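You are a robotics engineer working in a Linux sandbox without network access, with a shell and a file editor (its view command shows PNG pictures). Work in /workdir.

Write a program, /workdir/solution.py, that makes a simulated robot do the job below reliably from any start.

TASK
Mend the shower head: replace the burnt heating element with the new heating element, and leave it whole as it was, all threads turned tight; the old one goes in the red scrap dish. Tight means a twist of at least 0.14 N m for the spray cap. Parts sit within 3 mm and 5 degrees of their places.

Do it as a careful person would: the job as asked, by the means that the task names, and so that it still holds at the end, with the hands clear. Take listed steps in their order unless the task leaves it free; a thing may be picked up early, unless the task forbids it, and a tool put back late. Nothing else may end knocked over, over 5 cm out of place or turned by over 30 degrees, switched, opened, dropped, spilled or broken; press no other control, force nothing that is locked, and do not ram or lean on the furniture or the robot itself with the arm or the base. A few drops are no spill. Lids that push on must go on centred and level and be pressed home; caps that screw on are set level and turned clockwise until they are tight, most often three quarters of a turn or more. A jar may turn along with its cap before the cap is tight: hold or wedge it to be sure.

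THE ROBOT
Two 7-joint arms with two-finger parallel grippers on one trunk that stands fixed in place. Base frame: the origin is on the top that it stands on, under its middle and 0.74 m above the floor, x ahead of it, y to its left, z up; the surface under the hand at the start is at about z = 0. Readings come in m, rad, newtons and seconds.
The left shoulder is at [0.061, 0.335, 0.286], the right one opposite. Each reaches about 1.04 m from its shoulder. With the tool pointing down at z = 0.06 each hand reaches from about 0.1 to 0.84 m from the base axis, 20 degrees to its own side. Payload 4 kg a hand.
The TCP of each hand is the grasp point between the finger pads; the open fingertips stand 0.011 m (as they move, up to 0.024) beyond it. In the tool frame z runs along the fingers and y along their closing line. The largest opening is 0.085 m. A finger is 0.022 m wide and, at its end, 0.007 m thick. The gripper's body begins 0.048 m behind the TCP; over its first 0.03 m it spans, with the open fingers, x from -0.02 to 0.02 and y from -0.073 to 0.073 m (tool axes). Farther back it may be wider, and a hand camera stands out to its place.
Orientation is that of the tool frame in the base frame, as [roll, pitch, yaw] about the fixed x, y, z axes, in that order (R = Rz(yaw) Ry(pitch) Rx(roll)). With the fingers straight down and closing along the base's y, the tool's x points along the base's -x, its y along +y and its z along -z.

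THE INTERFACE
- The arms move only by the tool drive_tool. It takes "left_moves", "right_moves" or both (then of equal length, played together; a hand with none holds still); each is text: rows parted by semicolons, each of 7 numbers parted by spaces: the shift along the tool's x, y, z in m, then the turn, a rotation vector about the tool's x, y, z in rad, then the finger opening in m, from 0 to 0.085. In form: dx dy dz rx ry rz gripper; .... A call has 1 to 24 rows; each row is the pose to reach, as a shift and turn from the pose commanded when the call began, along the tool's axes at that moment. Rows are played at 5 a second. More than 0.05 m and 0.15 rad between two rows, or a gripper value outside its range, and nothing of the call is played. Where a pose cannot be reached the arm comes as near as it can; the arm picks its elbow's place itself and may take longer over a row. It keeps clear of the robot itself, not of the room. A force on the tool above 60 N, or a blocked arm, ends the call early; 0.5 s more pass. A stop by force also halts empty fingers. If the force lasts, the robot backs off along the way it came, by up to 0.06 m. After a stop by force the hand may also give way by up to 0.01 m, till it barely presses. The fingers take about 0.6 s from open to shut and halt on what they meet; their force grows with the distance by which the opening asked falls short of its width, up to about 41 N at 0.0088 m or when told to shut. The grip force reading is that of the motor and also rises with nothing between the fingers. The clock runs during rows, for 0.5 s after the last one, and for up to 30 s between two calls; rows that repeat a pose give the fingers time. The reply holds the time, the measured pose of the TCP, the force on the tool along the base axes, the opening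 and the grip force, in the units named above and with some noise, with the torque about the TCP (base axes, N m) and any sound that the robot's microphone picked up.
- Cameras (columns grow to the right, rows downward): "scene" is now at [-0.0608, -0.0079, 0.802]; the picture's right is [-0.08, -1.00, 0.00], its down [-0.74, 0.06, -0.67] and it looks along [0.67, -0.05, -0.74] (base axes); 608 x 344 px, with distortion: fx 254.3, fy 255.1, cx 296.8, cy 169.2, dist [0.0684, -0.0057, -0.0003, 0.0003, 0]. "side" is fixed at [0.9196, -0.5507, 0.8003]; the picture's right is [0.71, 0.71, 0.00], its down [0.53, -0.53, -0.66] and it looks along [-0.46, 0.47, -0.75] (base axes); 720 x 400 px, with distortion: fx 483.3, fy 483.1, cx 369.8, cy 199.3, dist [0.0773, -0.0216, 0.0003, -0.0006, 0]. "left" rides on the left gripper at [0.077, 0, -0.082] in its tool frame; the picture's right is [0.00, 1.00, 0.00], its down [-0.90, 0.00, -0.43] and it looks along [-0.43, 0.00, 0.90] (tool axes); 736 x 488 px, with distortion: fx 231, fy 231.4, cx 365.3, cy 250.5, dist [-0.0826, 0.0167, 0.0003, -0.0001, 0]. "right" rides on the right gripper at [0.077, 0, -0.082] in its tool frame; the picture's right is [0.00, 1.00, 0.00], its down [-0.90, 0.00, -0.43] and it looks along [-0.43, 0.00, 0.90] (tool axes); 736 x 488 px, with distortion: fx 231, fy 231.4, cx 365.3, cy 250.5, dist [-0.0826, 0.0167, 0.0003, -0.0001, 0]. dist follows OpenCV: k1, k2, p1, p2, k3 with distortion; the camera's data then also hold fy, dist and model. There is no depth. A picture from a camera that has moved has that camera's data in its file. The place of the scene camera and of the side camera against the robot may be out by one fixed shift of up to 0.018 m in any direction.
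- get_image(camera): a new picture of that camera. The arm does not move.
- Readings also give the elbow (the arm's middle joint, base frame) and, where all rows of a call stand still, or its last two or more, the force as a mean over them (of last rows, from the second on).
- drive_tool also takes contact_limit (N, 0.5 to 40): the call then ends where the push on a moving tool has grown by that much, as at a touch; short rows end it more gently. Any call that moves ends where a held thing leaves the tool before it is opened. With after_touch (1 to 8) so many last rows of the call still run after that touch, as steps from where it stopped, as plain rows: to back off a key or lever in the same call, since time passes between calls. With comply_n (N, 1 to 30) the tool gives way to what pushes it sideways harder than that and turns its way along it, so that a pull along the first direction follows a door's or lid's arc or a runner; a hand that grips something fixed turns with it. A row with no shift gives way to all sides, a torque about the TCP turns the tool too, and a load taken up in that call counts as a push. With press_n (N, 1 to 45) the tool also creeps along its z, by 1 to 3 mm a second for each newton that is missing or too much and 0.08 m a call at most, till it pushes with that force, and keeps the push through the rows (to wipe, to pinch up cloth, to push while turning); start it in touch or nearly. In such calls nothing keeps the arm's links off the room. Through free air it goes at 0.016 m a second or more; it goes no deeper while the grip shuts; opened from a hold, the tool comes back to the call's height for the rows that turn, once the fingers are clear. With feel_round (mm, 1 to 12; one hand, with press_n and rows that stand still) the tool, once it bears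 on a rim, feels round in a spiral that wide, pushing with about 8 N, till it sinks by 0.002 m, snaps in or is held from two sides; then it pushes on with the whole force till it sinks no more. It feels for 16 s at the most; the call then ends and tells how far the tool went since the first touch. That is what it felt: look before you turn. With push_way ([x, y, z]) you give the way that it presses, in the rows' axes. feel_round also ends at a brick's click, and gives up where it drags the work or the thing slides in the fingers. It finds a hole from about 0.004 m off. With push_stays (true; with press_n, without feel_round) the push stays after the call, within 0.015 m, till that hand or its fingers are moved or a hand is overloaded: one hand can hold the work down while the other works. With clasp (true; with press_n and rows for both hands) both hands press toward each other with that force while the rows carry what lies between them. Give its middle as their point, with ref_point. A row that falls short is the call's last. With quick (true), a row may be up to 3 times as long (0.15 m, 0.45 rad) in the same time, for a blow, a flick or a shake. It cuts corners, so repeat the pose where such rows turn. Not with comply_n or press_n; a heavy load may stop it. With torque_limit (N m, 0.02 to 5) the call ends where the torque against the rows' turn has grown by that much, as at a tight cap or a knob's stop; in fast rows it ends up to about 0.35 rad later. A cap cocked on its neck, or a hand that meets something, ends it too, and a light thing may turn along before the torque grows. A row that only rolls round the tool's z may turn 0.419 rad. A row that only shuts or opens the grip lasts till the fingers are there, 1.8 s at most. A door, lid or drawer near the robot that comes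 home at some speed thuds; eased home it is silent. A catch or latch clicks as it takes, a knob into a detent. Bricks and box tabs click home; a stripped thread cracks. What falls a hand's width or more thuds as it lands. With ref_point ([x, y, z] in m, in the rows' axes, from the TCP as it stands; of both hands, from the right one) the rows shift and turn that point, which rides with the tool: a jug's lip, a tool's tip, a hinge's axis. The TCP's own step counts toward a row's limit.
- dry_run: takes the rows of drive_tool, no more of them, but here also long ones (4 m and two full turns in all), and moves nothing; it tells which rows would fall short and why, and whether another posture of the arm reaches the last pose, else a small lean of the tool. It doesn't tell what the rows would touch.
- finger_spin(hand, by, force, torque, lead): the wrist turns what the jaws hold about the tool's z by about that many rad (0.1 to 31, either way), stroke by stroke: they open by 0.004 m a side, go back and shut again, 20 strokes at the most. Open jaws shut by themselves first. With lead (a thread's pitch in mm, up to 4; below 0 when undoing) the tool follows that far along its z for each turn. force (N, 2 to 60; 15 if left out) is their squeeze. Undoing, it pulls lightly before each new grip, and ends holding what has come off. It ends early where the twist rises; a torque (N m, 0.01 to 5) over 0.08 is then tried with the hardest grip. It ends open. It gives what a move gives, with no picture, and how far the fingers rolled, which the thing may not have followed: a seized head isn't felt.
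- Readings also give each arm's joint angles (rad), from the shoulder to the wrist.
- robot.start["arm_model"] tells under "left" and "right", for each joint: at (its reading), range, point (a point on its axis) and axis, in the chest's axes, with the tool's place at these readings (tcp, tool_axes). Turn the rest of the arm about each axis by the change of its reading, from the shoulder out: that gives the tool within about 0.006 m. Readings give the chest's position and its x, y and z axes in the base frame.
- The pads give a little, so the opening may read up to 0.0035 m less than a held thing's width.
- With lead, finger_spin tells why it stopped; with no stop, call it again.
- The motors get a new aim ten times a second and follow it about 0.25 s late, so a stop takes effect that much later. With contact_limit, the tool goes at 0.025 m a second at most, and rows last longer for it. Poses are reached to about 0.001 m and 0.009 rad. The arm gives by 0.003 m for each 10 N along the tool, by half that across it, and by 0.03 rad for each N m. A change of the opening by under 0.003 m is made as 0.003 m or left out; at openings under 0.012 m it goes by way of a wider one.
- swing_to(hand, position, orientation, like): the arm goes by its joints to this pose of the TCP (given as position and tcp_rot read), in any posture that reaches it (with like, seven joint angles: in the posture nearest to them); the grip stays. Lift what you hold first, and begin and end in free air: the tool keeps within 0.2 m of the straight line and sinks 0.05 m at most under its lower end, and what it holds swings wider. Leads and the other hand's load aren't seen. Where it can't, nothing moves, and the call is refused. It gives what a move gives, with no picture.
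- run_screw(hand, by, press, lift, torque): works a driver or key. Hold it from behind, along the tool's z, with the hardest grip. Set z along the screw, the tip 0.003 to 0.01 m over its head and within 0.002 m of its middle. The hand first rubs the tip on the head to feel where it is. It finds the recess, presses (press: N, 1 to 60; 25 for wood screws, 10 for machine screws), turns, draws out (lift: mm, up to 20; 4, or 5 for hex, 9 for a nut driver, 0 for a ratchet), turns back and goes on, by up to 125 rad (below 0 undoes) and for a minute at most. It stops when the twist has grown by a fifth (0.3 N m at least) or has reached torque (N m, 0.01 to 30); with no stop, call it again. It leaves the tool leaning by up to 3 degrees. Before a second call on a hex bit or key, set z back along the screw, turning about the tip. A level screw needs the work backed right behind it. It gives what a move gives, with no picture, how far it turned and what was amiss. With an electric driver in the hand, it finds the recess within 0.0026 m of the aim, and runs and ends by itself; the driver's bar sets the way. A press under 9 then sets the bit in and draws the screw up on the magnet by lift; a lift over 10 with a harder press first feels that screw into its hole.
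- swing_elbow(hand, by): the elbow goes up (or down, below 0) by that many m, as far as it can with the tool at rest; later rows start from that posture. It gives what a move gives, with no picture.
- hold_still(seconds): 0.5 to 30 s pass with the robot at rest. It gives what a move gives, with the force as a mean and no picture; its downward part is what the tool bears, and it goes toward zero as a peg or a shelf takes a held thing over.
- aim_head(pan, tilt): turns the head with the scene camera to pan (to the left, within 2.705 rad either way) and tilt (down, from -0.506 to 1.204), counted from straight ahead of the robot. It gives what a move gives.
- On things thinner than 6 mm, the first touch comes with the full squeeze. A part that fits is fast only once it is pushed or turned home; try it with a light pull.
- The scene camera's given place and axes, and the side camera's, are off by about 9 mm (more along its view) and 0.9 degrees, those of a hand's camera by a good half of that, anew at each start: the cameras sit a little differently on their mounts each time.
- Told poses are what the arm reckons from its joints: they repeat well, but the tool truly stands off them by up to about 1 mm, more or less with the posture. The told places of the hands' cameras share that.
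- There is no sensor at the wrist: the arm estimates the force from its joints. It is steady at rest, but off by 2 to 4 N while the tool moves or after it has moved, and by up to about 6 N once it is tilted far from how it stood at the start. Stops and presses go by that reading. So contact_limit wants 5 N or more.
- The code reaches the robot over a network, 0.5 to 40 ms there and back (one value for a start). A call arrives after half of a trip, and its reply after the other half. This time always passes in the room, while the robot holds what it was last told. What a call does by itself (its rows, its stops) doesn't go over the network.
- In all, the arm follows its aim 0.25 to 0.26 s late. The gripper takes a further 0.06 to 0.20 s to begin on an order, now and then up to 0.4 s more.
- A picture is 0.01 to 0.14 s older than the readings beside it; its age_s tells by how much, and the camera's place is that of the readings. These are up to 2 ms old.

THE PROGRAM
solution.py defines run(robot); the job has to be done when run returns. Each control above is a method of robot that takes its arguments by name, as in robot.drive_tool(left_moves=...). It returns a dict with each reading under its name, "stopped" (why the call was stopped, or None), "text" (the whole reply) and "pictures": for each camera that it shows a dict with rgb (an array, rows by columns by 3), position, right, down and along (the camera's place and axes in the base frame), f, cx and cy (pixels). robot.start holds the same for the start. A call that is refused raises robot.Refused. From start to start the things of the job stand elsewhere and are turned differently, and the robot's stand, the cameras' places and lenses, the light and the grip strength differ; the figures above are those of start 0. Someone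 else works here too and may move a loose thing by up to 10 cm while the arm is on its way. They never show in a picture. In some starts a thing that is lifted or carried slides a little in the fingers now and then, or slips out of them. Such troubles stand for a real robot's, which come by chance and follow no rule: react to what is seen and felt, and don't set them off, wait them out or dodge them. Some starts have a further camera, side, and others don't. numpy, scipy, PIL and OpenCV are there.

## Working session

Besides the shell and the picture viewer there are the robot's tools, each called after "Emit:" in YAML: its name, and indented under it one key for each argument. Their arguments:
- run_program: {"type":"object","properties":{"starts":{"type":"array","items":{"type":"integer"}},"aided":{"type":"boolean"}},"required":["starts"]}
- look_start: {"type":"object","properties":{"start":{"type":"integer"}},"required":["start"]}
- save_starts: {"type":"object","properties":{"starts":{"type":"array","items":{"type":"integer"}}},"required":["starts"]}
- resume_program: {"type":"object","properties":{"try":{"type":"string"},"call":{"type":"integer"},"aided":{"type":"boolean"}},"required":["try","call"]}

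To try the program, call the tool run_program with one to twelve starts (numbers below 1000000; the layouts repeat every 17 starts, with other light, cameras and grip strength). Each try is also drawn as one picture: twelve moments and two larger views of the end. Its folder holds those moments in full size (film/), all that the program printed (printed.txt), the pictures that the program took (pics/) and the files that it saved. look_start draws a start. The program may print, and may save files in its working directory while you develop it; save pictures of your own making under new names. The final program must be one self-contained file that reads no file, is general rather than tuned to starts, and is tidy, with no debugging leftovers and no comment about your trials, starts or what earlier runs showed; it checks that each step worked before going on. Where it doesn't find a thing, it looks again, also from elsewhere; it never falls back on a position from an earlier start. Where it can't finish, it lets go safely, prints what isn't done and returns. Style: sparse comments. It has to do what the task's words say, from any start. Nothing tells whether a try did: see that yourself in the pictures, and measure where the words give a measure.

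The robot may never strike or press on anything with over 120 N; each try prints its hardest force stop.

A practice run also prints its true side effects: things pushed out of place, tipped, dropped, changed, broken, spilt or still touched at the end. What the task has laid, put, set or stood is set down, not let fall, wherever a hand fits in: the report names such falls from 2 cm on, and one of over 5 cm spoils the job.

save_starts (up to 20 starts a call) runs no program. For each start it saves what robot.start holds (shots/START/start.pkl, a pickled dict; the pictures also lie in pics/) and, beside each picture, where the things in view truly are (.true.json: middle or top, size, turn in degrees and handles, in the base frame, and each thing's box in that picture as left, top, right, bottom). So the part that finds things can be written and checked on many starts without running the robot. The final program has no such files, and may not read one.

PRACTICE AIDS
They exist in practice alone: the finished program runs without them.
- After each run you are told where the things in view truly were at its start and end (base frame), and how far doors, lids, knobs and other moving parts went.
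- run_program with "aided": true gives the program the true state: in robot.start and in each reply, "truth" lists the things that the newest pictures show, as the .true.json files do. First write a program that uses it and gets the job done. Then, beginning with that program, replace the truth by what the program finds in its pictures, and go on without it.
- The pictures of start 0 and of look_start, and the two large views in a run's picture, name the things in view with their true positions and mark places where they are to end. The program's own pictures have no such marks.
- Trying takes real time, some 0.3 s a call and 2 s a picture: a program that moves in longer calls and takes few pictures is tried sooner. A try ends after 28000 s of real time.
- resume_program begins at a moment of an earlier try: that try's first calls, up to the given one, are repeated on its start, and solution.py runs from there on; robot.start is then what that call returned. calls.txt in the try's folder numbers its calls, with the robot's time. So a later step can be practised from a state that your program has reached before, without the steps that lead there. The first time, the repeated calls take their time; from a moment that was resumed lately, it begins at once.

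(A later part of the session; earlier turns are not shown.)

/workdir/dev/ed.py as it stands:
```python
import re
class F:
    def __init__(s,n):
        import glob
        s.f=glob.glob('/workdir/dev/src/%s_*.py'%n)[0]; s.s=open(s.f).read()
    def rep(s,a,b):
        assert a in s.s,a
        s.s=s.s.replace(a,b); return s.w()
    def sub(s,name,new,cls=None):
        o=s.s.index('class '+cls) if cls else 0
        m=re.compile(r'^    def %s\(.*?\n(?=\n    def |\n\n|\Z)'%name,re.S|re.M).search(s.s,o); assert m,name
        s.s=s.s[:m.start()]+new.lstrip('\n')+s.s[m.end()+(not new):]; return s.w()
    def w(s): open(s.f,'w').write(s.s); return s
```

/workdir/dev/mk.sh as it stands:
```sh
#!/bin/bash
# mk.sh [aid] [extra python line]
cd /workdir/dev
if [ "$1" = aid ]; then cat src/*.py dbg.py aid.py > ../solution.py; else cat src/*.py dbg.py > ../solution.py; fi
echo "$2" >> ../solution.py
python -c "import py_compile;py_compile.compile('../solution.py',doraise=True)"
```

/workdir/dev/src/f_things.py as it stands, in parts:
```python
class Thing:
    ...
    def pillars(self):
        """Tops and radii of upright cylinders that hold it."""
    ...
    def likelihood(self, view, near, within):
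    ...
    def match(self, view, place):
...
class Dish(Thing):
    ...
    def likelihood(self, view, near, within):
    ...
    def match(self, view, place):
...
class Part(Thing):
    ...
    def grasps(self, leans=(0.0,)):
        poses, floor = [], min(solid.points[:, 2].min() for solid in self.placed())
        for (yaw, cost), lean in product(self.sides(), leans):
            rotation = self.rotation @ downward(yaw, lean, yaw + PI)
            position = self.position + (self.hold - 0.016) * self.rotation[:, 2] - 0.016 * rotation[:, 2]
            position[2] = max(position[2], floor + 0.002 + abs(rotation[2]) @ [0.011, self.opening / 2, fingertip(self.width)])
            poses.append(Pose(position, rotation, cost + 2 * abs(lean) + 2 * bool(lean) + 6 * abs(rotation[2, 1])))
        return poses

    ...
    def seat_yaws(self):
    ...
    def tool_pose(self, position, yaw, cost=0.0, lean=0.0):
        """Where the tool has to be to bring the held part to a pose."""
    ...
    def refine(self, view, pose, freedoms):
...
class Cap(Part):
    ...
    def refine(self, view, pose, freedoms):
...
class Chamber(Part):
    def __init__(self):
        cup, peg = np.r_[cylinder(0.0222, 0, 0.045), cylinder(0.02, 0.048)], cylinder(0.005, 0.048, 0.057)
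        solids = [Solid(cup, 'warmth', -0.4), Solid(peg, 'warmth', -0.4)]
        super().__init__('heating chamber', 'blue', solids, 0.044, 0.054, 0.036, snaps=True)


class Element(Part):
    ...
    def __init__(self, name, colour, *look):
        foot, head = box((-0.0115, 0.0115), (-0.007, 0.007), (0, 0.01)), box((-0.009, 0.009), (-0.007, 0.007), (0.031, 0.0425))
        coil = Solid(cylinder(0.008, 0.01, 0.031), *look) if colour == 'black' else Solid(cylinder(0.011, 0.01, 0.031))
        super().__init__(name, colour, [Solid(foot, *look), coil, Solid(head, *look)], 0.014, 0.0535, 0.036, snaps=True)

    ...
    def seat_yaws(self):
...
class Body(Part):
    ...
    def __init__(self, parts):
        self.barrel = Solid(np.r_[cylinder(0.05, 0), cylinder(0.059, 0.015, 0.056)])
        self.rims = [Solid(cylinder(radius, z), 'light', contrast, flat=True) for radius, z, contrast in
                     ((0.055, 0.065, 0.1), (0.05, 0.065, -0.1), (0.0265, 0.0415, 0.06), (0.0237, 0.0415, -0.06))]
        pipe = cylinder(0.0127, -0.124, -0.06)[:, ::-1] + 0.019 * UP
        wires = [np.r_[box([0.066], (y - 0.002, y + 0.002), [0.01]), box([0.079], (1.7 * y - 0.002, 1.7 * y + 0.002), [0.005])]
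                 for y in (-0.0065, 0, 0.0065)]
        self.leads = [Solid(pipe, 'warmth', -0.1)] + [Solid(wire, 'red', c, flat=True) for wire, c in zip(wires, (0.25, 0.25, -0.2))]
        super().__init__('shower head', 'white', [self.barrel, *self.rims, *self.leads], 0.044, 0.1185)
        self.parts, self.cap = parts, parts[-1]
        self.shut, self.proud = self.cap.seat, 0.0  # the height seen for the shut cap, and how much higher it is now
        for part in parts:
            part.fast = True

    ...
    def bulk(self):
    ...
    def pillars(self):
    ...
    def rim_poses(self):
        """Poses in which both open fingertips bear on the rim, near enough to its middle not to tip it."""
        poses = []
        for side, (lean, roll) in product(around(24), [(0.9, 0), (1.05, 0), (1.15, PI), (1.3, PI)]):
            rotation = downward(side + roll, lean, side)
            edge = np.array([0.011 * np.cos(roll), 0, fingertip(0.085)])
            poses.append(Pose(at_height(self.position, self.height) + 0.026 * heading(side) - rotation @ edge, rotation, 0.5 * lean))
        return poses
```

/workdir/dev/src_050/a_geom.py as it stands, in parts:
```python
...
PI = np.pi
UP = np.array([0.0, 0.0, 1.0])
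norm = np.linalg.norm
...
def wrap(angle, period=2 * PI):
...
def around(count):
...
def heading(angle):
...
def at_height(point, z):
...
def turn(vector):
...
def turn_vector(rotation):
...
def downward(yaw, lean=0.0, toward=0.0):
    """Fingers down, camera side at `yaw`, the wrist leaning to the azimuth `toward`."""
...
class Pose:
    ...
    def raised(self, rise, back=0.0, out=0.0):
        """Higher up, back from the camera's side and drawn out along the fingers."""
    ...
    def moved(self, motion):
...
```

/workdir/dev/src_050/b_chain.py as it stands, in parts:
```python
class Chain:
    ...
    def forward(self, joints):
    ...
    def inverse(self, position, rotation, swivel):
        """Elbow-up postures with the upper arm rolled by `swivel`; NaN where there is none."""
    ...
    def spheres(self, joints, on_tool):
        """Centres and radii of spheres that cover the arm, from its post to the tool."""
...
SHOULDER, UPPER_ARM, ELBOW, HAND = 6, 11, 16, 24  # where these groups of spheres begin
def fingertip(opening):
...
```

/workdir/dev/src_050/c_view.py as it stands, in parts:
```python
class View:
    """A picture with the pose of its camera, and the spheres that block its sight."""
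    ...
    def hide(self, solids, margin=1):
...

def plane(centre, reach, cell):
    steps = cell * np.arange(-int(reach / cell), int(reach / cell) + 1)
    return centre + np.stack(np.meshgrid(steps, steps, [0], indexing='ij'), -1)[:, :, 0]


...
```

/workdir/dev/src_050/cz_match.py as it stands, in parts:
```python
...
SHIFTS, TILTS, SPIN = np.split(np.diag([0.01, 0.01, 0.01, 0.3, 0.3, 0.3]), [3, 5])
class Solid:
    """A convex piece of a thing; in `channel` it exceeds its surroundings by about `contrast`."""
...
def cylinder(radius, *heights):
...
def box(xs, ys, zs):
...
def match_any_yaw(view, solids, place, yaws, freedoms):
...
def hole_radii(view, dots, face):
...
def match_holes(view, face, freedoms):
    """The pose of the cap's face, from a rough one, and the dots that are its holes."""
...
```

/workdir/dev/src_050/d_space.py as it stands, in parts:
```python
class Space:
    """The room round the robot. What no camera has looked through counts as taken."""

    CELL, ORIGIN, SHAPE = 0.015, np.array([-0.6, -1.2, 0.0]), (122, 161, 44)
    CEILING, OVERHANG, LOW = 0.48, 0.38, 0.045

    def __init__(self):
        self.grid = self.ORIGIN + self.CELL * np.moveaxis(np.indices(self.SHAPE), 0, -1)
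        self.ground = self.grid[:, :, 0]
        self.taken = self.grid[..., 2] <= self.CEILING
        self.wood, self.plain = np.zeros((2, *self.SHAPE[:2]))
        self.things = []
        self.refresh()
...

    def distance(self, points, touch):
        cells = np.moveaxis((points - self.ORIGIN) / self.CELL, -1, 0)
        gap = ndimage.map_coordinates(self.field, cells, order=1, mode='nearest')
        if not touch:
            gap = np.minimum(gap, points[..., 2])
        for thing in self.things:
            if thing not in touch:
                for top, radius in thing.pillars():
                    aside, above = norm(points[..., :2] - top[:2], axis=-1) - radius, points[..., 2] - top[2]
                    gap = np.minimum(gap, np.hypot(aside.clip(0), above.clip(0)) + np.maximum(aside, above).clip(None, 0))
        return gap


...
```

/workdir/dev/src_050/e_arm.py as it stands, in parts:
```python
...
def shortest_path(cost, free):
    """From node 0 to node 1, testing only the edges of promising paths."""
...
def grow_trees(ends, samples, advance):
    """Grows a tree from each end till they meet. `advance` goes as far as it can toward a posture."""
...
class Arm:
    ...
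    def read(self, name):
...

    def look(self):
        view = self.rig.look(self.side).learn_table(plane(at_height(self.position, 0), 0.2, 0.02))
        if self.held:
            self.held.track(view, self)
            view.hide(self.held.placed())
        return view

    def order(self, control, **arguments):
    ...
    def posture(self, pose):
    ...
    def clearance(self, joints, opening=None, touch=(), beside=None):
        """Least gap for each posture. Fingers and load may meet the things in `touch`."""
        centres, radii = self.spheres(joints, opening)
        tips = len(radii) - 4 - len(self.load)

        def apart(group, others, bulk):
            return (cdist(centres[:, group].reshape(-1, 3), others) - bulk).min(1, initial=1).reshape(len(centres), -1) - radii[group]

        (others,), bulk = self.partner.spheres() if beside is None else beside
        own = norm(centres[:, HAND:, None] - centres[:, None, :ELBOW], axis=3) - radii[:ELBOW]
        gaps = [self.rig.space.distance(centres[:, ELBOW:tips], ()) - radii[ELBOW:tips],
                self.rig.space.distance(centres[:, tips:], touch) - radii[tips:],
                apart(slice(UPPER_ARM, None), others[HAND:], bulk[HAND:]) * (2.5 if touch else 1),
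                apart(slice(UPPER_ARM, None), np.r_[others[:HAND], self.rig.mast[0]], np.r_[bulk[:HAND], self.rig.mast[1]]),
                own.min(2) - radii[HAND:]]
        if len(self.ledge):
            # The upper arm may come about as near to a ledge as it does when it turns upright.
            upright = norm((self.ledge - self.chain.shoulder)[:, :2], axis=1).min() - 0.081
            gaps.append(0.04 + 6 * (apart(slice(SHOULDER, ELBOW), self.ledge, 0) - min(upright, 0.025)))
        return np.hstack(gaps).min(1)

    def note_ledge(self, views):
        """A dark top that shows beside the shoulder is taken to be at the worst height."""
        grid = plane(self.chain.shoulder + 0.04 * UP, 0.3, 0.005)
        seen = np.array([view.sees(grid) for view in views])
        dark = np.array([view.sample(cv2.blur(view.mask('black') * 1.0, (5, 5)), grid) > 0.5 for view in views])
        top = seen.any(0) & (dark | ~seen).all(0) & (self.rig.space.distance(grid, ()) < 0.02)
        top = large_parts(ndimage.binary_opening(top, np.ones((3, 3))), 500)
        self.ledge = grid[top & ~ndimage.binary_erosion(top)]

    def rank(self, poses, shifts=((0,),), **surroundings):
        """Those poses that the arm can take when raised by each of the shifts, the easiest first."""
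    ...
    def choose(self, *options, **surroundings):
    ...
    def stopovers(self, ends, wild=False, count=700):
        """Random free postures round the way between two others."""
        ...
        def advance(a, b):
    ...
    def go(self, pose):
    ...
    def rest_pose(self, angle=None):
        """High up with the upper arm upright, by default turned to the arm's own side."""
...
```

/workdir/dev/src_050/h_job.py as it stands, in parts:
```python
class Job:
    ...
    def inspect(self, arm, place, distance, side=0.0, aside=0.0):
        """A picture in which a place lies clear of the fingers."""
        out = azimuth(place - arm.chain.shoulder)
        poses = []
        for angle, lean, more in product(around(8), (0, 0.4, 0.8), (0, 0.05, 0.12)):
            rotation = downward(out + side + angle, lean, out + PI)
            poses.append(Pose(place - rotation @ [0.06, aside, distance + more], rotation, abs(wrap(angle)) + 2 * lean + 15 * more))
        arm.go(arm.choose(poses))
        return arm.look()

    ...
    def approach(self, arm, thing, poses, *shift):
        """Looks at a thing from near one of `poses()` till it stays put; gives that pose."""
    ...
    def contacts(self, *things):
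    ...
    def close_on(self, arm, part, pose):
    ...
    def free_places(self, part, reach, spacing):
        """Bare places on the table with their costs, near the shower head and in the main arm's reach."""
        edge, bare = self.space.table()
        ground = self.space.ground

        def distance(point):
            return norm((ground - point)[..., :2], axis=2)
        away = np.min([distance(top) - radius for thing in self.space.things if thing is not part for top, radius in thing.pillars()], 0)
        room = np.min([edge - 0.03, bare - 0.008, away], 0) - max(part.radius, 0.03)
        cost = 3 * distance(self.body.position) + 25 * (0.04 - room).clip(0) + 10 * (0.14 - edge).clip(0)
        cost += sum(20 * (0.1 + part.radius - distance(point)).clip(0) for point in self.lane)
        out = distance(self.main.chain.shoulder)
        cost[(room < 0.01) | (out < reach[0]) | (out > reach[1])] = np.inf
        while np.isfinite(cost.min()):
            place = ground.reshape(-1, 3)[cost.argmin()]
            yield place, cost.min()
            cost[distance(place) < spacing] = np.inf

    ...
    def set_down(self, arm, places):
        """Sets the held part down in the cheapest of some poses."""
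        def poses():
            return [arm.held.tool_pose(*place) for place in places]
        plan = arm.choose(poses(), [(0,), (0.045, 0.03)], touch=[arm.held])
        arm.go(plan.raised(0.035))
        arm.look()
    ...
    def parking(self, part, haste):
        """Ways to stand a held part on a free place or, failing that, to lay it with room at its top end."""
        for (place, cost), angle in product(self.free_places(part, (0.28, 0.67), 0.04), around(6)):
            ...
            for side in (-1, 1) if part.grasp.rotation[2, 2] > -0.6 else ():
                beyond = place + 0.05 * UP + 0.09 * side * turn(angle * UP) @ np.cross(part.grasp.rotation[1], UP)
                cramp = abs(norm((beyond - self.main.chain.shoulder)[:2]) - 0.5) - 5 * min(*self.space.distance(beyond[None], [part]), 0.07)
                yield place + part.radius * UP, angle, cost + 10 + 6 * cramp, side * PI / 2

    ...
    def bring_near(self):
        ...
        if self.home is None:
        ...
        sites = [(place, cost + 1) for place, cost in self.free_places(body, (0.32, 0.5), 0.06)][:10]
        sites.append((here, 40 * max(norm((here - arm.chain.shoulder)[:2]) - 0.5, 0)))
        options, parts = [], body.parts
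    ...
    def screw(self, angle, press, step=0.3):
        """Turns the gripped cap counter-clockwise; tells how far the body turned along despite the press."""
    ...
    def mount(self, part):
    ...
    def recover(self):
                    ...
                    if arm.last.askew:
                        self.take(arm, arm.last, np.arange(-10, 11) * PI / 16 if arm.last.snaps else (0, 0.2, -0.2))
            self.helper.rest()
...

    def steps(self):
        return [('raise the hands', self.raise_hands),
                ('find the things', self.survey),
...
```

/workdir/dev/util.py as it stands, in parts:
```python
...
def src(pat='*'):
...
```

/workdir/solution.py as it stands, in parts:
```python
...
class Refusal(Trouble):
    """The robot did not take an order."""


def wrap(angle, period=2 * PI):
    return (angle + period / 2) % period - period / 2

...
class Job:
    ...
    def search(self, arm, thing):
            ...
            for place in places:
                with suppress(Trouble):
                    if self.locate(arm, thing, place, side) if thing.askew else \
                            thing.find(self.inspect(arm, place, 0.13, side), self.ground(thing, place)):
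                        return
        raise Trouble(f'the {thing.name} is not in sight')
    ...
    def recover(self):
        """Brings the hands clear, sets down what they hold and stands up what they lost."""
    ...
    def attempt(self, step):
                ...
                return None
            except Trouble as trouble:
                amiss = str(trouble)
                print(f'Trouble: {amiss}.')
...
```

```bash
cd /workdir/dev && python - <<'E'
from ed import *
f=F('f')
f.rep('''            position = self.position + (self.hold - 0.016) * self.rotation[:, 2] - 0.016 * rotation[:, 2]
''','''            height = self.hold - 0.016 + 0.008 * abs(np.sin(lean)) * (not self.snaps)
            position = self.position + height * self.rotation[:, 2] - 0.016 * rotation[:, 2]
''')
d=F('d')
d.rep("CEILING, OVERHANG, LOW = 0.48, 0.38, 0.045","CEILING, OVERHANG = 0.48, 0.38")
d.rep('''    def distance(self, points, touch):
''','''    def distance(self, points, ignored=(), table=True):
''')
d.rep("        if not touch:\n","        if table:\n").rep("if thing not in touch:","if thing not in ignored:")
e=F('e')
e.rep("self.rig.space.distance(centres[:, ELBOW:tips], ()) -","self.rig.space.distance(centres[:, ELBOW:tips], [t for t in touch if t.askew]) -")
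e.rep("self.rig.space.distance(centres[:, tips:], touch) -","self.rig.space.distance(centres[:, tips:], touch, table=not touch) -")
e.rep("self.rig.space.distance(grid, ())","self.rig.space.distance(grid)")
h=F('h')
h.rep("self.space.distance(beyond[None], [part])","self.space.distance(beyond[None], [part], table=False)")
h.rep("np.arange(-10, 11) * PI / 16 if arm.last.snaps else (0, 0.2, -0.2))","(np.arange(-10, 11) if arm.last.snaps else np.arange(-1, 7)) * PI / 16)")
E
grep -n "space.distance" src/*.py | cut -c1-170; ./mk.sh x "_RESUME=('050_start164',5);_STAGE=_lost('cap');Job.TRIES=2;_STOP=5"
```

```text
src/e_arm.py:184:        gaps = [self.rig.space.distance(centres[:, ELBOW:tips], [t for t in touch if t.askew]) - radii[ELBOW:tips],
src/e_arm.py:185:                self.rig.space.distance(centres[:, tips:], touch, table=not touch) - radii[tips:],
src/e_arm.py:200:        top = seen.any(0) & (dark | ~seen).all(0) & (self.rig.space.distance(grid) < 0.02)
src/h_job.py:246:                cramp = abs(norm((beyond - self.main.chain.shoulder)[:2]) - 0.5) - 5 * min(*self.space.distance(beyond[None], [part], table=False), 0.07)
```

Emit:
resume_program:
  try: "050_start164"
  call: 135
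  aided: true

```text
start 164: the program ran to its end; ended at 324 s after 36 calls; force stops 0; side effects: none; picture: runs/051_start164/film.png
truly, at the start (base frame, m): shower body middle [0.636, -0.15, 0.033], turned -29.0 degrees; new heating element middle [0.855, -0.295, 0.026], turned 15.0 degrees; spray cap middle [0.656, -0.161, 0.084], turned -29.0 degrees; shower scrap top [0.442, -0.223, 0.004], turned -21.0 degrees; shower leaflet middle [0.669, 0.139, 0.133], turned -17.0 degrees; red scrap dish middle [0.442, -0.223, 0.013], turned -21.0 degrees
truly, at the end (base frame, m): shower body middle [0.459, -0.05, 0.033], turned -23.0 degrees; baffle disc middle [0.48, -0.058, 0.092], turned -21.0 degrees; new heating element middle [0.661, -0.06, 0.022], turned 15.0 degrees; heating chamber middle [0.48, -0.059, 0.065], turned -23.0 degrees; spray cap middle [0.615, -0.195, 0.028], turned -56.0 degrees; shower scrap top [0.442, -0.223, 0.004], turned -21.0 degrees; red scrap dish middle [0.442, -0.223, 0.013], turned -21.0 degrees; small green tray middle [0.855, -0.295, 0.006], turned 15.0 degrees; shower leaflet middle [0.669, 0.139, 0.133], turned -17.0 degrees
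truly, parts that move: kitchen light switch slides from 0 (shut) to 4 (open) mm: -0 at the start, -0 to -0 on the way, -0 at the end
  locate 12 spray cap [ 0.5151 -0.0925  0.0485] [ 0.5924 -0.5794  0.5598] 1.62
cpu 45
```

```bash
cd /workdir/dev && for m in black autopep8 yapf pyflakes pycodestyle ruff; do python -c "import $m" 2>/dev/null && echo has $m; done; python --version; awk 'length>120 {print FILENAME":"FNR": "length}' src/*.py | tr '\n' ' '; sed -n 24,36p src/e_arm.py
```

```text
Python 3.13.15
src/b_chain.py:72: 121 src/b_chain.py:106: 133 src/c_view.py:10: 135 src/c_view.py:51: 127 src/c_view.py:55: 121 src/c_view.py:101: 125 src/cz_match.py:12: 126 src/cz_match.py:57: 126 src/cz_match.py:124: 128 src/cz_match.py:134: 132 src/d_space.py:20: 123 src/d_space.py:59: 122 src/e_arm.py:34: 124 src/e_arm.py:180: 134 src/e_arm.py:187: 124 src/e_arm.py:206: 134 src/e_arm.py:210: 122 src/e_arm.py:215: 124 src/e_arm.py:239: 147 src/e_arm.py:259: 127 src/e_arm.py:261: 147 src/e_arm.py:269: 125 src/f_things.py:78: 127 src/f_things.py:98: 127 src/f_things.py:106: 129 src/f_things.py:123: 125 src/f_things.py:124: 127 src/f_things.py:128: 133 src/f_things.py:147: 127 src/f_things.py:167: 140 src/f_things.py:175: 124 src/f_things.py:193: 127 src/f_things.py:220: 127 src/f_things.py:222: 133 src/f_things.py:235: 124 src/f_things.py:244: 124 src/f_things.py:255: 121 src/f_things.py:275: 133 src/h_job.py:45: 125 src/h_job.py:73: 147 src/h_job.py:74: 121 src/h_job.py:83: 132 src/h_job.py:108: 126 src/h_job.py:147: 122 src/h_job.py:158: 130 src/h_job.py:191: 125 src/h_job.py:210: 137 src/h_job.py:246: 153 src/h_job.py:284: 126 src/h_job.py:301: 132 src/h_job.py:327: 153 src/h_job.py:367: 126 src/h_job.py:386: 144 src/h_job.py:444: 126 src/h_job.py:459: 150 src/h_job.py:558: 135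 src/h_job.py:559: 132 
    def look(self, camera):
        spheres, solids, mount = [self.mast] if camera != 'scene' else [], [], np.zeros(6)
        for arm in self.arms:
            (centres,), radii = arm.spheres()
            if arm.side == camera:
                centres, radii, mount = centres[:ELBOW], radii[:ELBOW], arm.mount
                solids = [solid.moved(arm.position, arm.rotation) for solid in gripper_solids(arm.width)]
            spheres.append((centres, radii))
        picture = self.call('get_image', camera=camera)['pictures'][camera]
        return View(picture, [np.concatenate(v) for v in zip(*spheres)]).mount(mount).hide(solids, 1 if mount.any() else 12)
```

```bash
cd /workdir/dev && rm -rf src_051 && cp -r src src_051 && cat > wrap.py <<'E'
import glob
R={
'b':{72:'''        """Cuts a joint move into nearly straight pieces, as the robot takes its own way where one bows far."""''',
106:'''        (0.011, (half, half + 0.007), tip),
        (0.0135, (half, half + 0.013), tip - 0.014),
        (0.0135, (half, half + 0.016), tip - 0.036),''',
107:'''        (0.019, (half + 0.002, half + 0.028), tip - 0.046),
        (0.02, (0, 0.04 + 0.5 * half), -0.075))]'''},
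'c':{10:'''        axes = np.column_stack([picture[name] for name in ('right', 'down', 'along')])
        self.told = np.array(picture['position']), turn(turn_vector(axes))''',
51:'''        offsets = (before - after) / (before + after - 2 * depth[rows, columns] - 1e-9) / 2
        return np.r_[([columns, rows] + offsets).T, [[0, 0]]]''',
55:'''        return lookup(np.asarray(image, np.float32), pixels) * inside''',
101:'''        nearness = np.interp(norm(grid - near, axis=2), [0, within], [1, 0.4], right=0)
        return grid, ndimage.gaussian_filter(score, 2) * nearness'''},
'cz':{12:'''        channel = self.channel if shown else None
        return Solid(position + self.points @ rotation.T, channel, self.contrast, self.flat and shown)''',
57:'''    profile = lookup(getattr(view, solid.channel), pixels)''',
124:'''        counts = np.histogram2d(*1000 * flat.T, np.arange(-180.5, 181))[0]
        _, most, _, (y, x) = cv2.minMaxLoc(cv2.filter2D(counts, -1, pattern))''',
134:'''    facing = (view.position - face.position) @ face.rotation[:, 2] > 0.06
    likely = facing and (misses < 0.0008).sum() > 0.7 * (misses < 0.004).sum()'''},
'd':{20:'''        outside, inside = (ndimage.distance_transform_edt(mask) for mask in (~self.taken, self.taken))
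        self.field = self.CELL * (outside - inside)''',
59:'''                    within = np.maximum(aside, above).clip(None, 0)
                    gap = np.minimum(gap, np.hypot(aside.clip(0), above.clip(0)) + within)'''},
'e':{34:'''        view = View(picture, [np.concatenate(values) for values in zip(*spheres)])
        return view.mount(mount).hide(solids, 1 if mount.any() else 12)''',
180:'''            gaps = (cdist(centres[:, group].reshape(-1, 3), others) - bulk).min(1, initial=1)
            return gaps.reshape(len(centres), -1) - radii[group]''',
187:'''                apart(slice(UPPER_ARM, None), others[:HAND], bulk[:HAND]),
                apart(slice(UPPER_ARM, None), *self.rig.mast),''',
206:'''        poses = [Pose(pose.position, pose.rotation, pose.cost + 0.3 * abs(swivel), swivel)
                 for pose, swivel in product(poses, self.SWIVELS) if pose.swivel in (None, swivel)]''',
210:'''            columns = zip(*[(pose.position, pose.rotation, pose.cost, pose.swivel) for pose in poses])
            batch = Pose(*map(np.array, columns)).raised(*shift)''',
215:'''            strain = 2 * (0.3 - slack).clip(0) + 1200 * (0.04 - gaps).clip(0) ** 2
            strain += 0.03 * abs(joints - self.joints).max(1)''',
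239:'''        swivel = between[:, 2] * self.chain.signs[2] + normal(0, 0.3 * wild, count)
        stops = self.chain.inverse(position + spread * shift, twist @ rotation, swivel)''',
259:'''            branches = grow_trees(ends, samples, advance)
            nodes = np.vstack([ends, *known, branches, self.stopovers(ends)[:20 if tries else None]])''',
261:'''            lengths = cdist(tcp, tcp) + 0.06 * cdist(nodes, nodes) + 0.03
            path = shortest_path(lengths, lambda a, b: (advance(nodes[a], nodes[b]) == nodes[b]).all())''',
269:'''        aim = pose or Pose(*(values[0] for values in self.chain.forward(joints[None])[:2]))''',
271:'''            reply = self.order('swing_to', hand=self.side, position=aim.position.tolist(), like=joints.tolist(),''',
272:'''                               orientation=Rotation.from_matrix(aim.rotation).as_euler('xyz').tolist())'''},
'f':{78:'''            droop = abs(rotation[2]) @ [0.011, self.opening / 2, fingertip(self.width)]
            position[2] = max(position[2], floor + 0.002 + droop)''',
98:'''        before = Pose(self.position, self.rotation)
        (pose, share), (_, steady) = self.refine(view, before, freedoms), self.refine(view, before, freedoms / 8)''',
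106:'''        pose_z''',
123:'''        layers = [[self.likelihood(view, at_height(near, z), 0.08) for view in views]
                  for z in np.arange(-0.025, 0.1, 0.005)]''',
124:'''        sums = [(maps[0][0], sum(score for _, score in maps)) for maps in layers]
        grid, score = max(sums, key=lambda layer: layer[1].max())''',
128:'''                 for tilt in np.arange(4) * PI / 6 for toward in around(1 + int(11 * np.sin(tilt)))
                 for roll, offset in self.GUESSES]'''},
}
import sys
for n,d in R.items():
    f=glob.glob('src/%s_*.py'%n)[0];L=open(f).read().split('\n')
    for k in sorted(d): print(n,k,L[k-1].strip()[:50],'=>',d[k].strip()[:40])
E
python wrap.py | tail -12; awk 'length>120 {print FNR": "$0}' src/f_things.py src/h_job.py
```

```text
e 239 stops = self.chain.inverse(position + spread * shi => swivel = between[:, 2] * self.chain.sign
e 259 nodes = np.vstack([ends, *known, grow_trees(ends,  => branches = grow_trees(ends, samples, adv
e 261 path = shortest_path(cdist(tcp, tcp) + 0.06 * cdis => lengths = cdist(tcp, tcp) + 0.06 * cdist
e 269 position, rotation = (pose.position, pose.rotation => aim = pose or Pose(*(values[0] for value
e 271 reply = self.order('swing_to', hand=self.side, pos => reply = self.order('swing_to', hand=self
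e 272 orientation=Rotation.from_matrix(rotation).as_eule => orientation=Rotation.from_matrix(aim.rot
f 78 position[2] = max(position[2], floor + 0.002 + abs => droop = abs(rotation[2]) @ [0.011, self.
f 98 self.position, self.rotation = tool.position + too => before = Pose(self.position, self.rotati
f 106 (pose, share), (_, steady) = (self.refine(view, Po => pose_z
f 123 layers = [[self.likelihood(view, at_height(near, z => layers = [[self.likelihood(view, at_heig
f 124 grid, score = max(((maps[0][0], sum(score for _, s => sums = [(maps[0][0], sum(score for _, sc
f 128 for tilt in np.arange(4) * PI / 6 for toward in ar => for tilt in np.arange(4) * PI / 6 for to
78:             position[2] = max(position[2], floor + 0.002 + abs(rotation[2]) @ [0.011, self.opening / 2, fingertip(self.width)])
98:         self.position, self.rotation = tool.position + tool.rotation @ self.grasp.position, tool.rotation @ self.grasp.rotation
106:         (pose, share), (_, steady) = (self.refine(view, Pose(self.position, self.rotation), f) for f in (freedoms, freedoms / 8))
123:         layers = [[self.likelihood(view, at_height(near, z), 0.08) for view in views] for z in np.arange(-0.025, 0.1, 0.005)]
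124:         grid, score = max(((maps[0][0], sum(score for _, score in maps)) for maps in layers), key=lambda layer: layer[1].max())
128:                  for tilt in np.arange(4) * PI / 6 for toward in around(1 + int(11 * np.sin(tilt))) for roll, offset in self.GUESSES]
147:         solids = [Solid(np.r_[cylinder(0.06, 0, 0.018), cylinder(0.055, self.FACE)]), Solid(cylinder(0.022, self.FACE, 0.056))]
167:         face, self.holes = max((match_holes(view, start, np.r_[SHIFTS, freedoms[2:]]) for start in starts), key=lambda found: len(found[1]))
175:         plate = [Solid(cylinder(0.042, 0, 0.003), *look, flat=True) for look in (('warmth', -0.15), ('light', (0.1, -0.1)))]
193:         foot, head = box((-0.0115, 0.0115), (-0.007, 0.007), (0, 0.01)), box((-0.009, 0.009), (-0.007, 0.007), (0.031, 0.0425))
220:         wires = [np.r_[box([0.066], (y - 0.002, y + 0.002), [0.01]), box([0.079], (1.7 * y - 0.002, 1.7 * y + 0.002), [0.005])]
222:         self.leads = [Solid(pipe, 'warmth', -0.1)] + [Solid(wire, 'red', c, flat=True) for wire, c in zip(wires, (0.25, 0.25, -0.2))]
235:         pose, seen = match_any_yaw(view, self.leads + self.bulk(), at_height(pose.position, 0), self.yaw + around(12), SPIN)
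244:         return Pose(pose.raised(0, out=self.cap.seat).position, pose.rotation @ turn((self.yaw - self.cap.yaw) * UP)), share
255:         return [self.barrel] + [solid.moved(part.seat * UP, shown=False) for part in self.parts for solid in part.solids]
275:             poses.append(Pose(at_height(self.position, self.height) + 0.026 * heading(side) - rotation @ edge, rotation, 0.5 * lean))
45:         self.main, self.helper = sorted(rig.arms, key=lambda arm: abs(norm((body.position - arm.chain.shoulder)[:2]) - 0.46))
73:         arm.go(arm.choose([Pose(at_height(place, z) - back * heading(out), downward(out, lean, out + PI), 8 * abs(back) + abs(lean - 0.45) - 4 * z)
74:                            for back, lean, z in product(np.arange(-0.2, 0.6, 0.05), (0, 0.45, 0.8), (0.53, 0.6, 0.67))]))
83:             poses.append(Pose(place - rotation @ [0.06, aside, distance + more], rotation, abs(wrap(angle)) + 2 * lean + 15 * more))
108:         views = [self.inspect(arm, place, 0.06, side + angle, aside) for angle, aside in ((1.6, 0.09), (0, 0.09), (0, -0.09))]
147:             poses = [Pose(first.position, pose.rotation, 25 * wish.gap(pose)).raised(rise, back) for pose in cap.grasps()]
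158:             return 1000 * np.concatenate([hole_radii(view.mount(x[:6]), holes, face) - rings for view, holes, rings in sightings])
191:         pose = self.approach(arm, self.body if part in self.body.parts else part, lambda: part.grasps(leans), *part.standoff)
210:         away = np.min([distance(top) - radius for thing in self.space.things if thing is not part for top, radius in thing.pillars()], 0)
246:                 cramp = abs(norm((beyond - self.main.chain.shoulder)[:2]) - 0.5) - 5 * min(*self.space.distance(beyond[None], [part], table=False), 0.07)
284:                                       for shift, angle in product([np.zeros(3), *0.03 * heading(around(8))], (0, 0.2, -0.2))])
301:                    for pose in arm.rank(new.grasps(self.LEANS), [(0,), new.standoff], opening=new.opening, touch=self.contacts(new),
327:         self.close_on(arm, cap, self.approach(arm, self.body, lambda: [Pose(cap.position + cap.hold * UP, best.rotation, swivel=best.swivel)], 0.035, 0))
367:             if self.screw(-0.22, 30, 0.06) > 0.08 or self.body.proud < 0.001 and abs(self.main.read('wrist_torque')[2]) > 0.6:
386:             for hold in self.helper.rank(rim, shifts, opening=0.085, touch=contacts, beside=(centres.reshape(1, -1, 3), np.tile(radii, 3)))[:1]:
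444:         top = Pose(at_height(self.body.position, part.seat + min(part.height, 0.048) + fingertip(opening)), downward(arm.yaw))
459:             return [part.tool_pose(at_height(body.position, foot), body.yaw + unwound + angle, abs(wrap(angle)) ** 0.3) for angle in part.seat_yaws()]
558:                 *[(f'take out the {part.name}', partial(self.remove, part)) for part in (self.cap, self.disc, self.chamber, self.old)],
559:                 *[(f'put in the {part.name}', partial(self.mount, part)) for part in (self.new, self.chamber, self.disc, self.cap)],
```

```bash
cd /workdir/dev && python - <<'E'
s=open('wrap.py').read()
s=s[:s.index("import sys")]
exec(s)
R['f'].update({98:'''        self.position = tool.position + tool.rotation @ self.grasp.position
        self.rotation = tool.rotation @ self.grasp.rotation''',
106:'''        before = Pose(self.position, self.rotation)
        (pose, share), (_, steady) = self.refine(view, before, freedoms), self.refine(view, before, freedoms / 8)''',
147:'''        skirt, knob = np.r_[cylinder(0.06, 0, 0.018), cylinder(0.055, self.FACE)], cylinder(0.022, self.FACE, 0.056)''',
148:'''        super().__init__('spray cap', 'white', [Solid(skirt), Solid(knob)], width=0.044, hold=0.0625, seat=0.056)''',
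167:'''        matches = [match_holes(view, start, np.r_[SHIFTS, freedoms[2:]]) for start in starts]
        face, self.holes = max(matches, key=lambda match: len(match[1]))''',
175:'''        plate, knob = cylinder(0.042, 0, 0.003), cylinder(0.011, 0.003, 0.016)
        solids = [Solid(plate, 'warmth', -0.15, flat=True), Solid(plate, 'light', (0.1, -0.1), flat=True), Solid(knob)]''',
176:'''        super().__init__('baffle disc', 'grey', solids, width=0.022, hold=0.0295, seat=0.084)''',
193:'''        foot = box((-0.0115, 0.0115), (-0.007, 0.007), (0, 0.01))
        head = box((-0.009, 0.009), (-0.007, 0.007), (0.031, 0.0425))''',
220:'''        strand = box([0], (-0.002, 0.002), [0])
        wires = [Solid(np.r_[strand + [0.066, y, 0.01], strand + [0.079, 1.7 * y, 0.005]], 'red', contrast, flat=True)''',
221:'''                 for y, contrast in ((-0.0065, 0.25), (0, 0.25), (0.0065, -0.2))]''',
222:'''        self.leads = [Solid(pipe, 'warmth', -0.1), *wires]''',
235:'''        place = at_height(pose.position, 0)
        pose, seen = match_any_yaw(view, self.leads + self.bulk(), place, self.yaw + around(12), SPIN)''',
244:'''        foot = pose.raised(0, out=self.cap.seat).position
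        return Pose(foot, pose.rotation @ turn((self.yaw - self.cap.yaw) * UP)), share''',
255:'''        inner = [solid.moved(part.seat * UP, shown=False) for part in self.parts for solid in part.solids]
        return [self.barrel, *inner]''',
275:'''            contact = at_height(self.position, self.height) + 0.026 * heading(side)
            poses.append(Pose(contact - rotation @ edge, rotation, 0.5 * lean))'''})
R['h']={45:'''        self.main, self.helper = sorted(rig.arms, key=lambda arm: abs(arm.reach(body.position) - 0.46))''',
73:'''        poses = []
        for back, lean, z in product(np.arange(-0.2, 0.6, 0.05), (0, 0.45, 0.8), (0.53, 0.6, 0.67)):
            cost = 8 * abs(back) + abs(lean - 0.45) - 4 * z
            poses.append(Pose(at_height(place, z) - back * heading(out), downward(out, lean, out + PI), cost))''',
74:'''        arm.go(arm.choose(poses))''',
83:'''            cost = abs(wrap(angle)) + 2 * lean + 15 * more
            poses.append(Pose(place - rotation @ [0.06, aside, distance + more], rotation, cost))''',
108:'''        views = [self.inspect(arm, place, 0.06, side + angle, aside)
                 for angle, aside in ((1.6, 0.09), (0, 0.09), (0, -0.09))]''',
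147:'''            poses = [Pose(first.position, pose.rotation, 25 * wish.gap(pose)) for pose in cap.grasps()]''',
148:'''            arm.go(arm.choose([pose.raised(rise, back) for pose in poses], touch=self.contacts()))''',
158:'''            return 1000 * np.concatenate([hole_radii(view.mount(x[:6]), holes, face) - rings
                                          for view, holes, rings in sightings])''',
191:'''        holder = self.body if part in self.body.parts else part
        pose = self.approach(arm, holder, partial(part.grasps, leans), *part.standoff)''',
210:'''        pillars = [pillar for thing in self.space.things if thing is not part for pillar in thing.pillars()]
        away = np.min([distance(top) - radius for top, radius in pillars], 0)''',
246:'''                room = min(*self.space.distance(beyond[None], [part], table=False), 0.07)
                cramp = abs(self.main.reach(beyond) - 0.5) - 5 * room''',
283:'''            misses = product([np.zeros(3), *0.03 * heading(around(8))], (0, 0.2, -0.2))
            self.set_down(self.main, [(home + shift, self.home_yaw + angle, 9 * abs(angle) + 150 * norm(shift))''',
284:'''                                      for shift, angle in misses])''',
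299:'''        new, options = self.new, []
        for arm in self.rig.arms:
            resting = arm.partner.spheres(arm.partner.posture(arm.partner.rest_pose()))''',
300:'''            poses = arm.rank(new.grasps(self.LEANS), [(0,), new.standoff],''',
301:'''                             opening=new.opening, touch=self.contacts(new), beside=resting)''',
302:'''            options += [(pose.cost + 2 * (arm is self.helper), pose, arm) for pose in poses[:1]]''',
327:'''
        def poses():
            return [Pose(cap.position + cap.hold * UP, best.rotation, swivel=best.swivel)]
        self.close_on(arm, cap, self.approach(arm, self.body, poses, 0.035, 0))''',
367:'''            dragged = self.screw(-0.22, 30, 0.06) > 0.08
            if dragged or self.body.proud < 0.001 and abs(self.main.read('wrist_torque')[2]) > 0.6:''',
386:'''            puller = centres.reshape(1, -1, 3), np.tile(radii, 3)
            for hold in self.helper.rank(rim, shifts, opening=0.085, touch=contacts, beside=puller)[:1]:''',
444:'''        height = part.seat + min(part.height, 0.048) + fingertip(opening)
        top = Pose(at_height(self.body.position, height), downward(arm.yaw))''',
459:'''            return [part.tool_pose(at_height(body.position, foot), body.yaw + unwound + angle, abs(wrap(angle)) ** 0.3)
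                    for angle in part.seat_yaws()]''',
552:'''    def steps(self):
        covers = [self.cap, self.disc, self.chamber]''',
558:'''                *[(f'take out the {part.name}', partial(self.remove, part)) for part in [*covers, self.old]],''',
559:'''                *[(f'put in the {part.name}', partial(self.mount, part)) for part in [self.new, *covers[::-1]]],'''}
for n,d in R.items():
    f=glob.glob('src/%s_*.py'%n)[0];L=open(f).read().split('\n')
    for k in d:
        if len(L[k-1])<=120: print(n,k,L[k-1].strip()[:80])
        L[k-1]=d[k]
    open(f,'w').write('\n'.join(L))
from ed import *
F('c').rep('''def plane(centre''','''def lookup(image, pixels):
    return ndimage.map_coordinates(image, [pixels[..., 1], pixels[..., 0]], order=1, mode='nearest')


def plane(centre''')
F('e').rep('''    def look(self):
''','''    def reach(self, point):
        return norm((point - self.chain.shoulder)[..., :2], axis=-1)

    def look(self):
''')
F('h').rep("out = distance(self.main.chain.shoulder)","out = self.main.reach(ground)").rep("norm((here - arm.chain.shoulder)[:2])","arm.reach(here)")
F('f').rep("solids, 0.044, 0.054, 0.036, snaps=True)","solids, width=0.044, hold=0.054, seat=0.036, snaps=True)").rep('''        super().__init__(name, colour, [Solid(foot, *look), coil, Solid(head, *look)], 0.014, 0.0535, 0.036, snaps=True)''','''        solids = [Solid(foot, *look), coil, Solid(head, *look)]
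        super().__init__(name, colour, solids, width=0.014, hold=0.0535, seat=0.036, snaps=True)''').rep("*self.leads], 0.044, 0.1185)","*self.leads], width=0.044, hold=0.1185)")
E
awk 'length>120 {print FILENAME FNR": "$0}' src/*.py
```

```text
b 107 (0.019, (half + 0.002, half + 0.028), tip - 0.046), (0.02, (0, 0.04 + 0.5 * half
e 271 reply = self.order('swing_to', hand=self.side, position=position.tolist(), like=
e 272 orientation=Rotation.from_matrix(rotation).as_euler('xyz').tolist())
f 148 super().__init__('spray cap', 'white', solids, 0.044, 0.0625, 0.056)
f 176 super().__init__('baffle disc', 'grey', [*plate, Solid(cylinder(0.011, 0.003, 0.
f 221 for y in (-0.0065, 0, 0.0065)]
h 148 arm.go(arm.choose(poses, touch=self.contacts()))
h 283 self.set_down(self.main, [(home + shift, self.home_yaw + angle, 9 * abs(angle) +
h 299 new = self.new
h 300 options = [(pose.cost + 2 * (arm is self.helper), pose, arm) for arm in self.rig
h 302 beside=arm.partner.spheres(arm.partner.posture(arm.partner.rest_pose())))[:1]]
h 552 def steps(self):
```

```bash
cd /workdir/dev && python - <<'E'
from ed import *
F('a').rep('''    """The robot did not take an order."""
''','''    """The robot did not take an order."""


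FAULTS = Trouble, ValueError, IndexError, cv2.error  # a useless picture can leave a fit without data
''')
h=F('h')
h.rep("except Trouble as trouble:\n                amiss = str(trouble)","except FAULTS as fault:\n                amiss = str(fault) or repr(fault)")
h.rep('''        with suppress(Trouble):
            self.recover()
        for arm in self.rig.arms:
            with suppress(Trouble):''','''        with suppress(*FAULTS):
            self.recover()
        for arm in self.rig.arms:
            with suppress(*FAULTS):''')
E
cat > unused.py <<'E'
import ast,collections,re
from util import src
s=src();t=ast.parse(s)
names=collections.Counter(re.findall(r'[A-Za-z_]\w*',s))
defs=set()
for n in ast.walk(t):
    if isinstance(n,(ast.FunctionDef,ast.ClassDef)): defs.add(n.name)
    if isinstance(n,ast.Attribute) and isinstance(n.ctx,ast.Store): defs.add(n.attr)
    if isinstance(n,ast.Name) and isinstance(n.ctx,ast.Store): defs.add(n.id)
loads={n.attr for n in ast.walk(t) if isinstance(n,ast.Attribute) and isinstance(n.ctx,ast.Load)}|{n.id for n in ast.walk(t) if isinstance(n,ast.Name) and isinstance(n.ctx,ast.Load)}
print('unused',sorted(defs-loads))
for f in ast.walk(t):
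    if isinstance(f,ast.FunctionDef):
        st={n.id for n in ast.walk(f) if isinstance(n,ast.Name) and isinstance(n.ctx,ast.Store)}|{a.arg for a in f.args.args}
        ld={n.id for n in ast.walk(f) if isinstance(n,ast.Name) and isinstance(n.ctx,ast.Load)}
        u=st-ld-{'_','self'}
        if u: print(f.name,u)
import builtins,symtable
g={}
exec(compile(s,'s','exec'),g)
def walk(tb):
    for sy in tb.get_symbols():
        if sy.is_global() and sy.get_name() not in g and not hasattr(builtins,sy.get_name()): print('undefined',tb.get_name(),sy.get_name())
    for c in tb.get_children(): walk(c)
walk(symtable.symtable(s,'s','exec'))
E
python unused.py; for f in src/*.py; do echo $f $(tail -c 3 $f | xxd -p); done; cat > final.sh <<'E'
#!/bin/bash
cd /workdir/dev && cat src/*.py > ../solution.py && python -c "import py_compile;py_compile.compile('../solution.py',doraise=True)" && wc -l ../solution.py
E
chmod +x final.sh; ./final.sh; grep -n "#" ../solution.py | cut -c1-140
```

```text
unused ['_', 'run']
span {'rotation'}
src/a_geom.py
src/b_chain.py
src/c_view.py
src/cz_match.py
src/d_space.py
src/e_arm.py
src/f_things.py
src/h_job.py
1750 ../solution.py
27:FAULTS = Trouble, ValueError, IndexError, cv2.error  # a useless picture can leave a fit without data
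164:SHOULDER, UPPER_ARM, ELBOW, HAND = 6, 11, 16, 24  # where these groups of spheres begin
498:        # The table's grain runs one way, while the floor is speckled.
617:        self.passed, self.shunned = [], []  # postures of earlier ways, and those that did not work
730:            # The upper arm may come about as near to a ledge as it does when it turns upright.
869:    LEAST = 0.3  # the share of it that has to show
876:        self.askew = False  # not known to stand upright on the table
926:    DOUBT = 1.2  # how much better another grasp has to match before it is believed
927:    GUESSES = [(0.0, 0.0)]  # turns about its axis, and where along it the patch of its colour may lie
1101:        self.shut, self.proud = self.cap.seat, 0.0  # the height seen for the shut cap, and how much higher it is now
1177:    # Finding things
1329:    # Taking and setting down
1484:    # The threaded cap
1529:            # At the thread's end the cap drags the body along.
1546:    # The parts that snap in
1655:    # The jobbash: xxd: command not found
bash: xxd: command not found
bash: xxd: command not found
bash: xxd: command not found
bash: xxd: command not found
bash: xxd: command not found
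bash: xxd: command not found
bash: xxd: command not found
```

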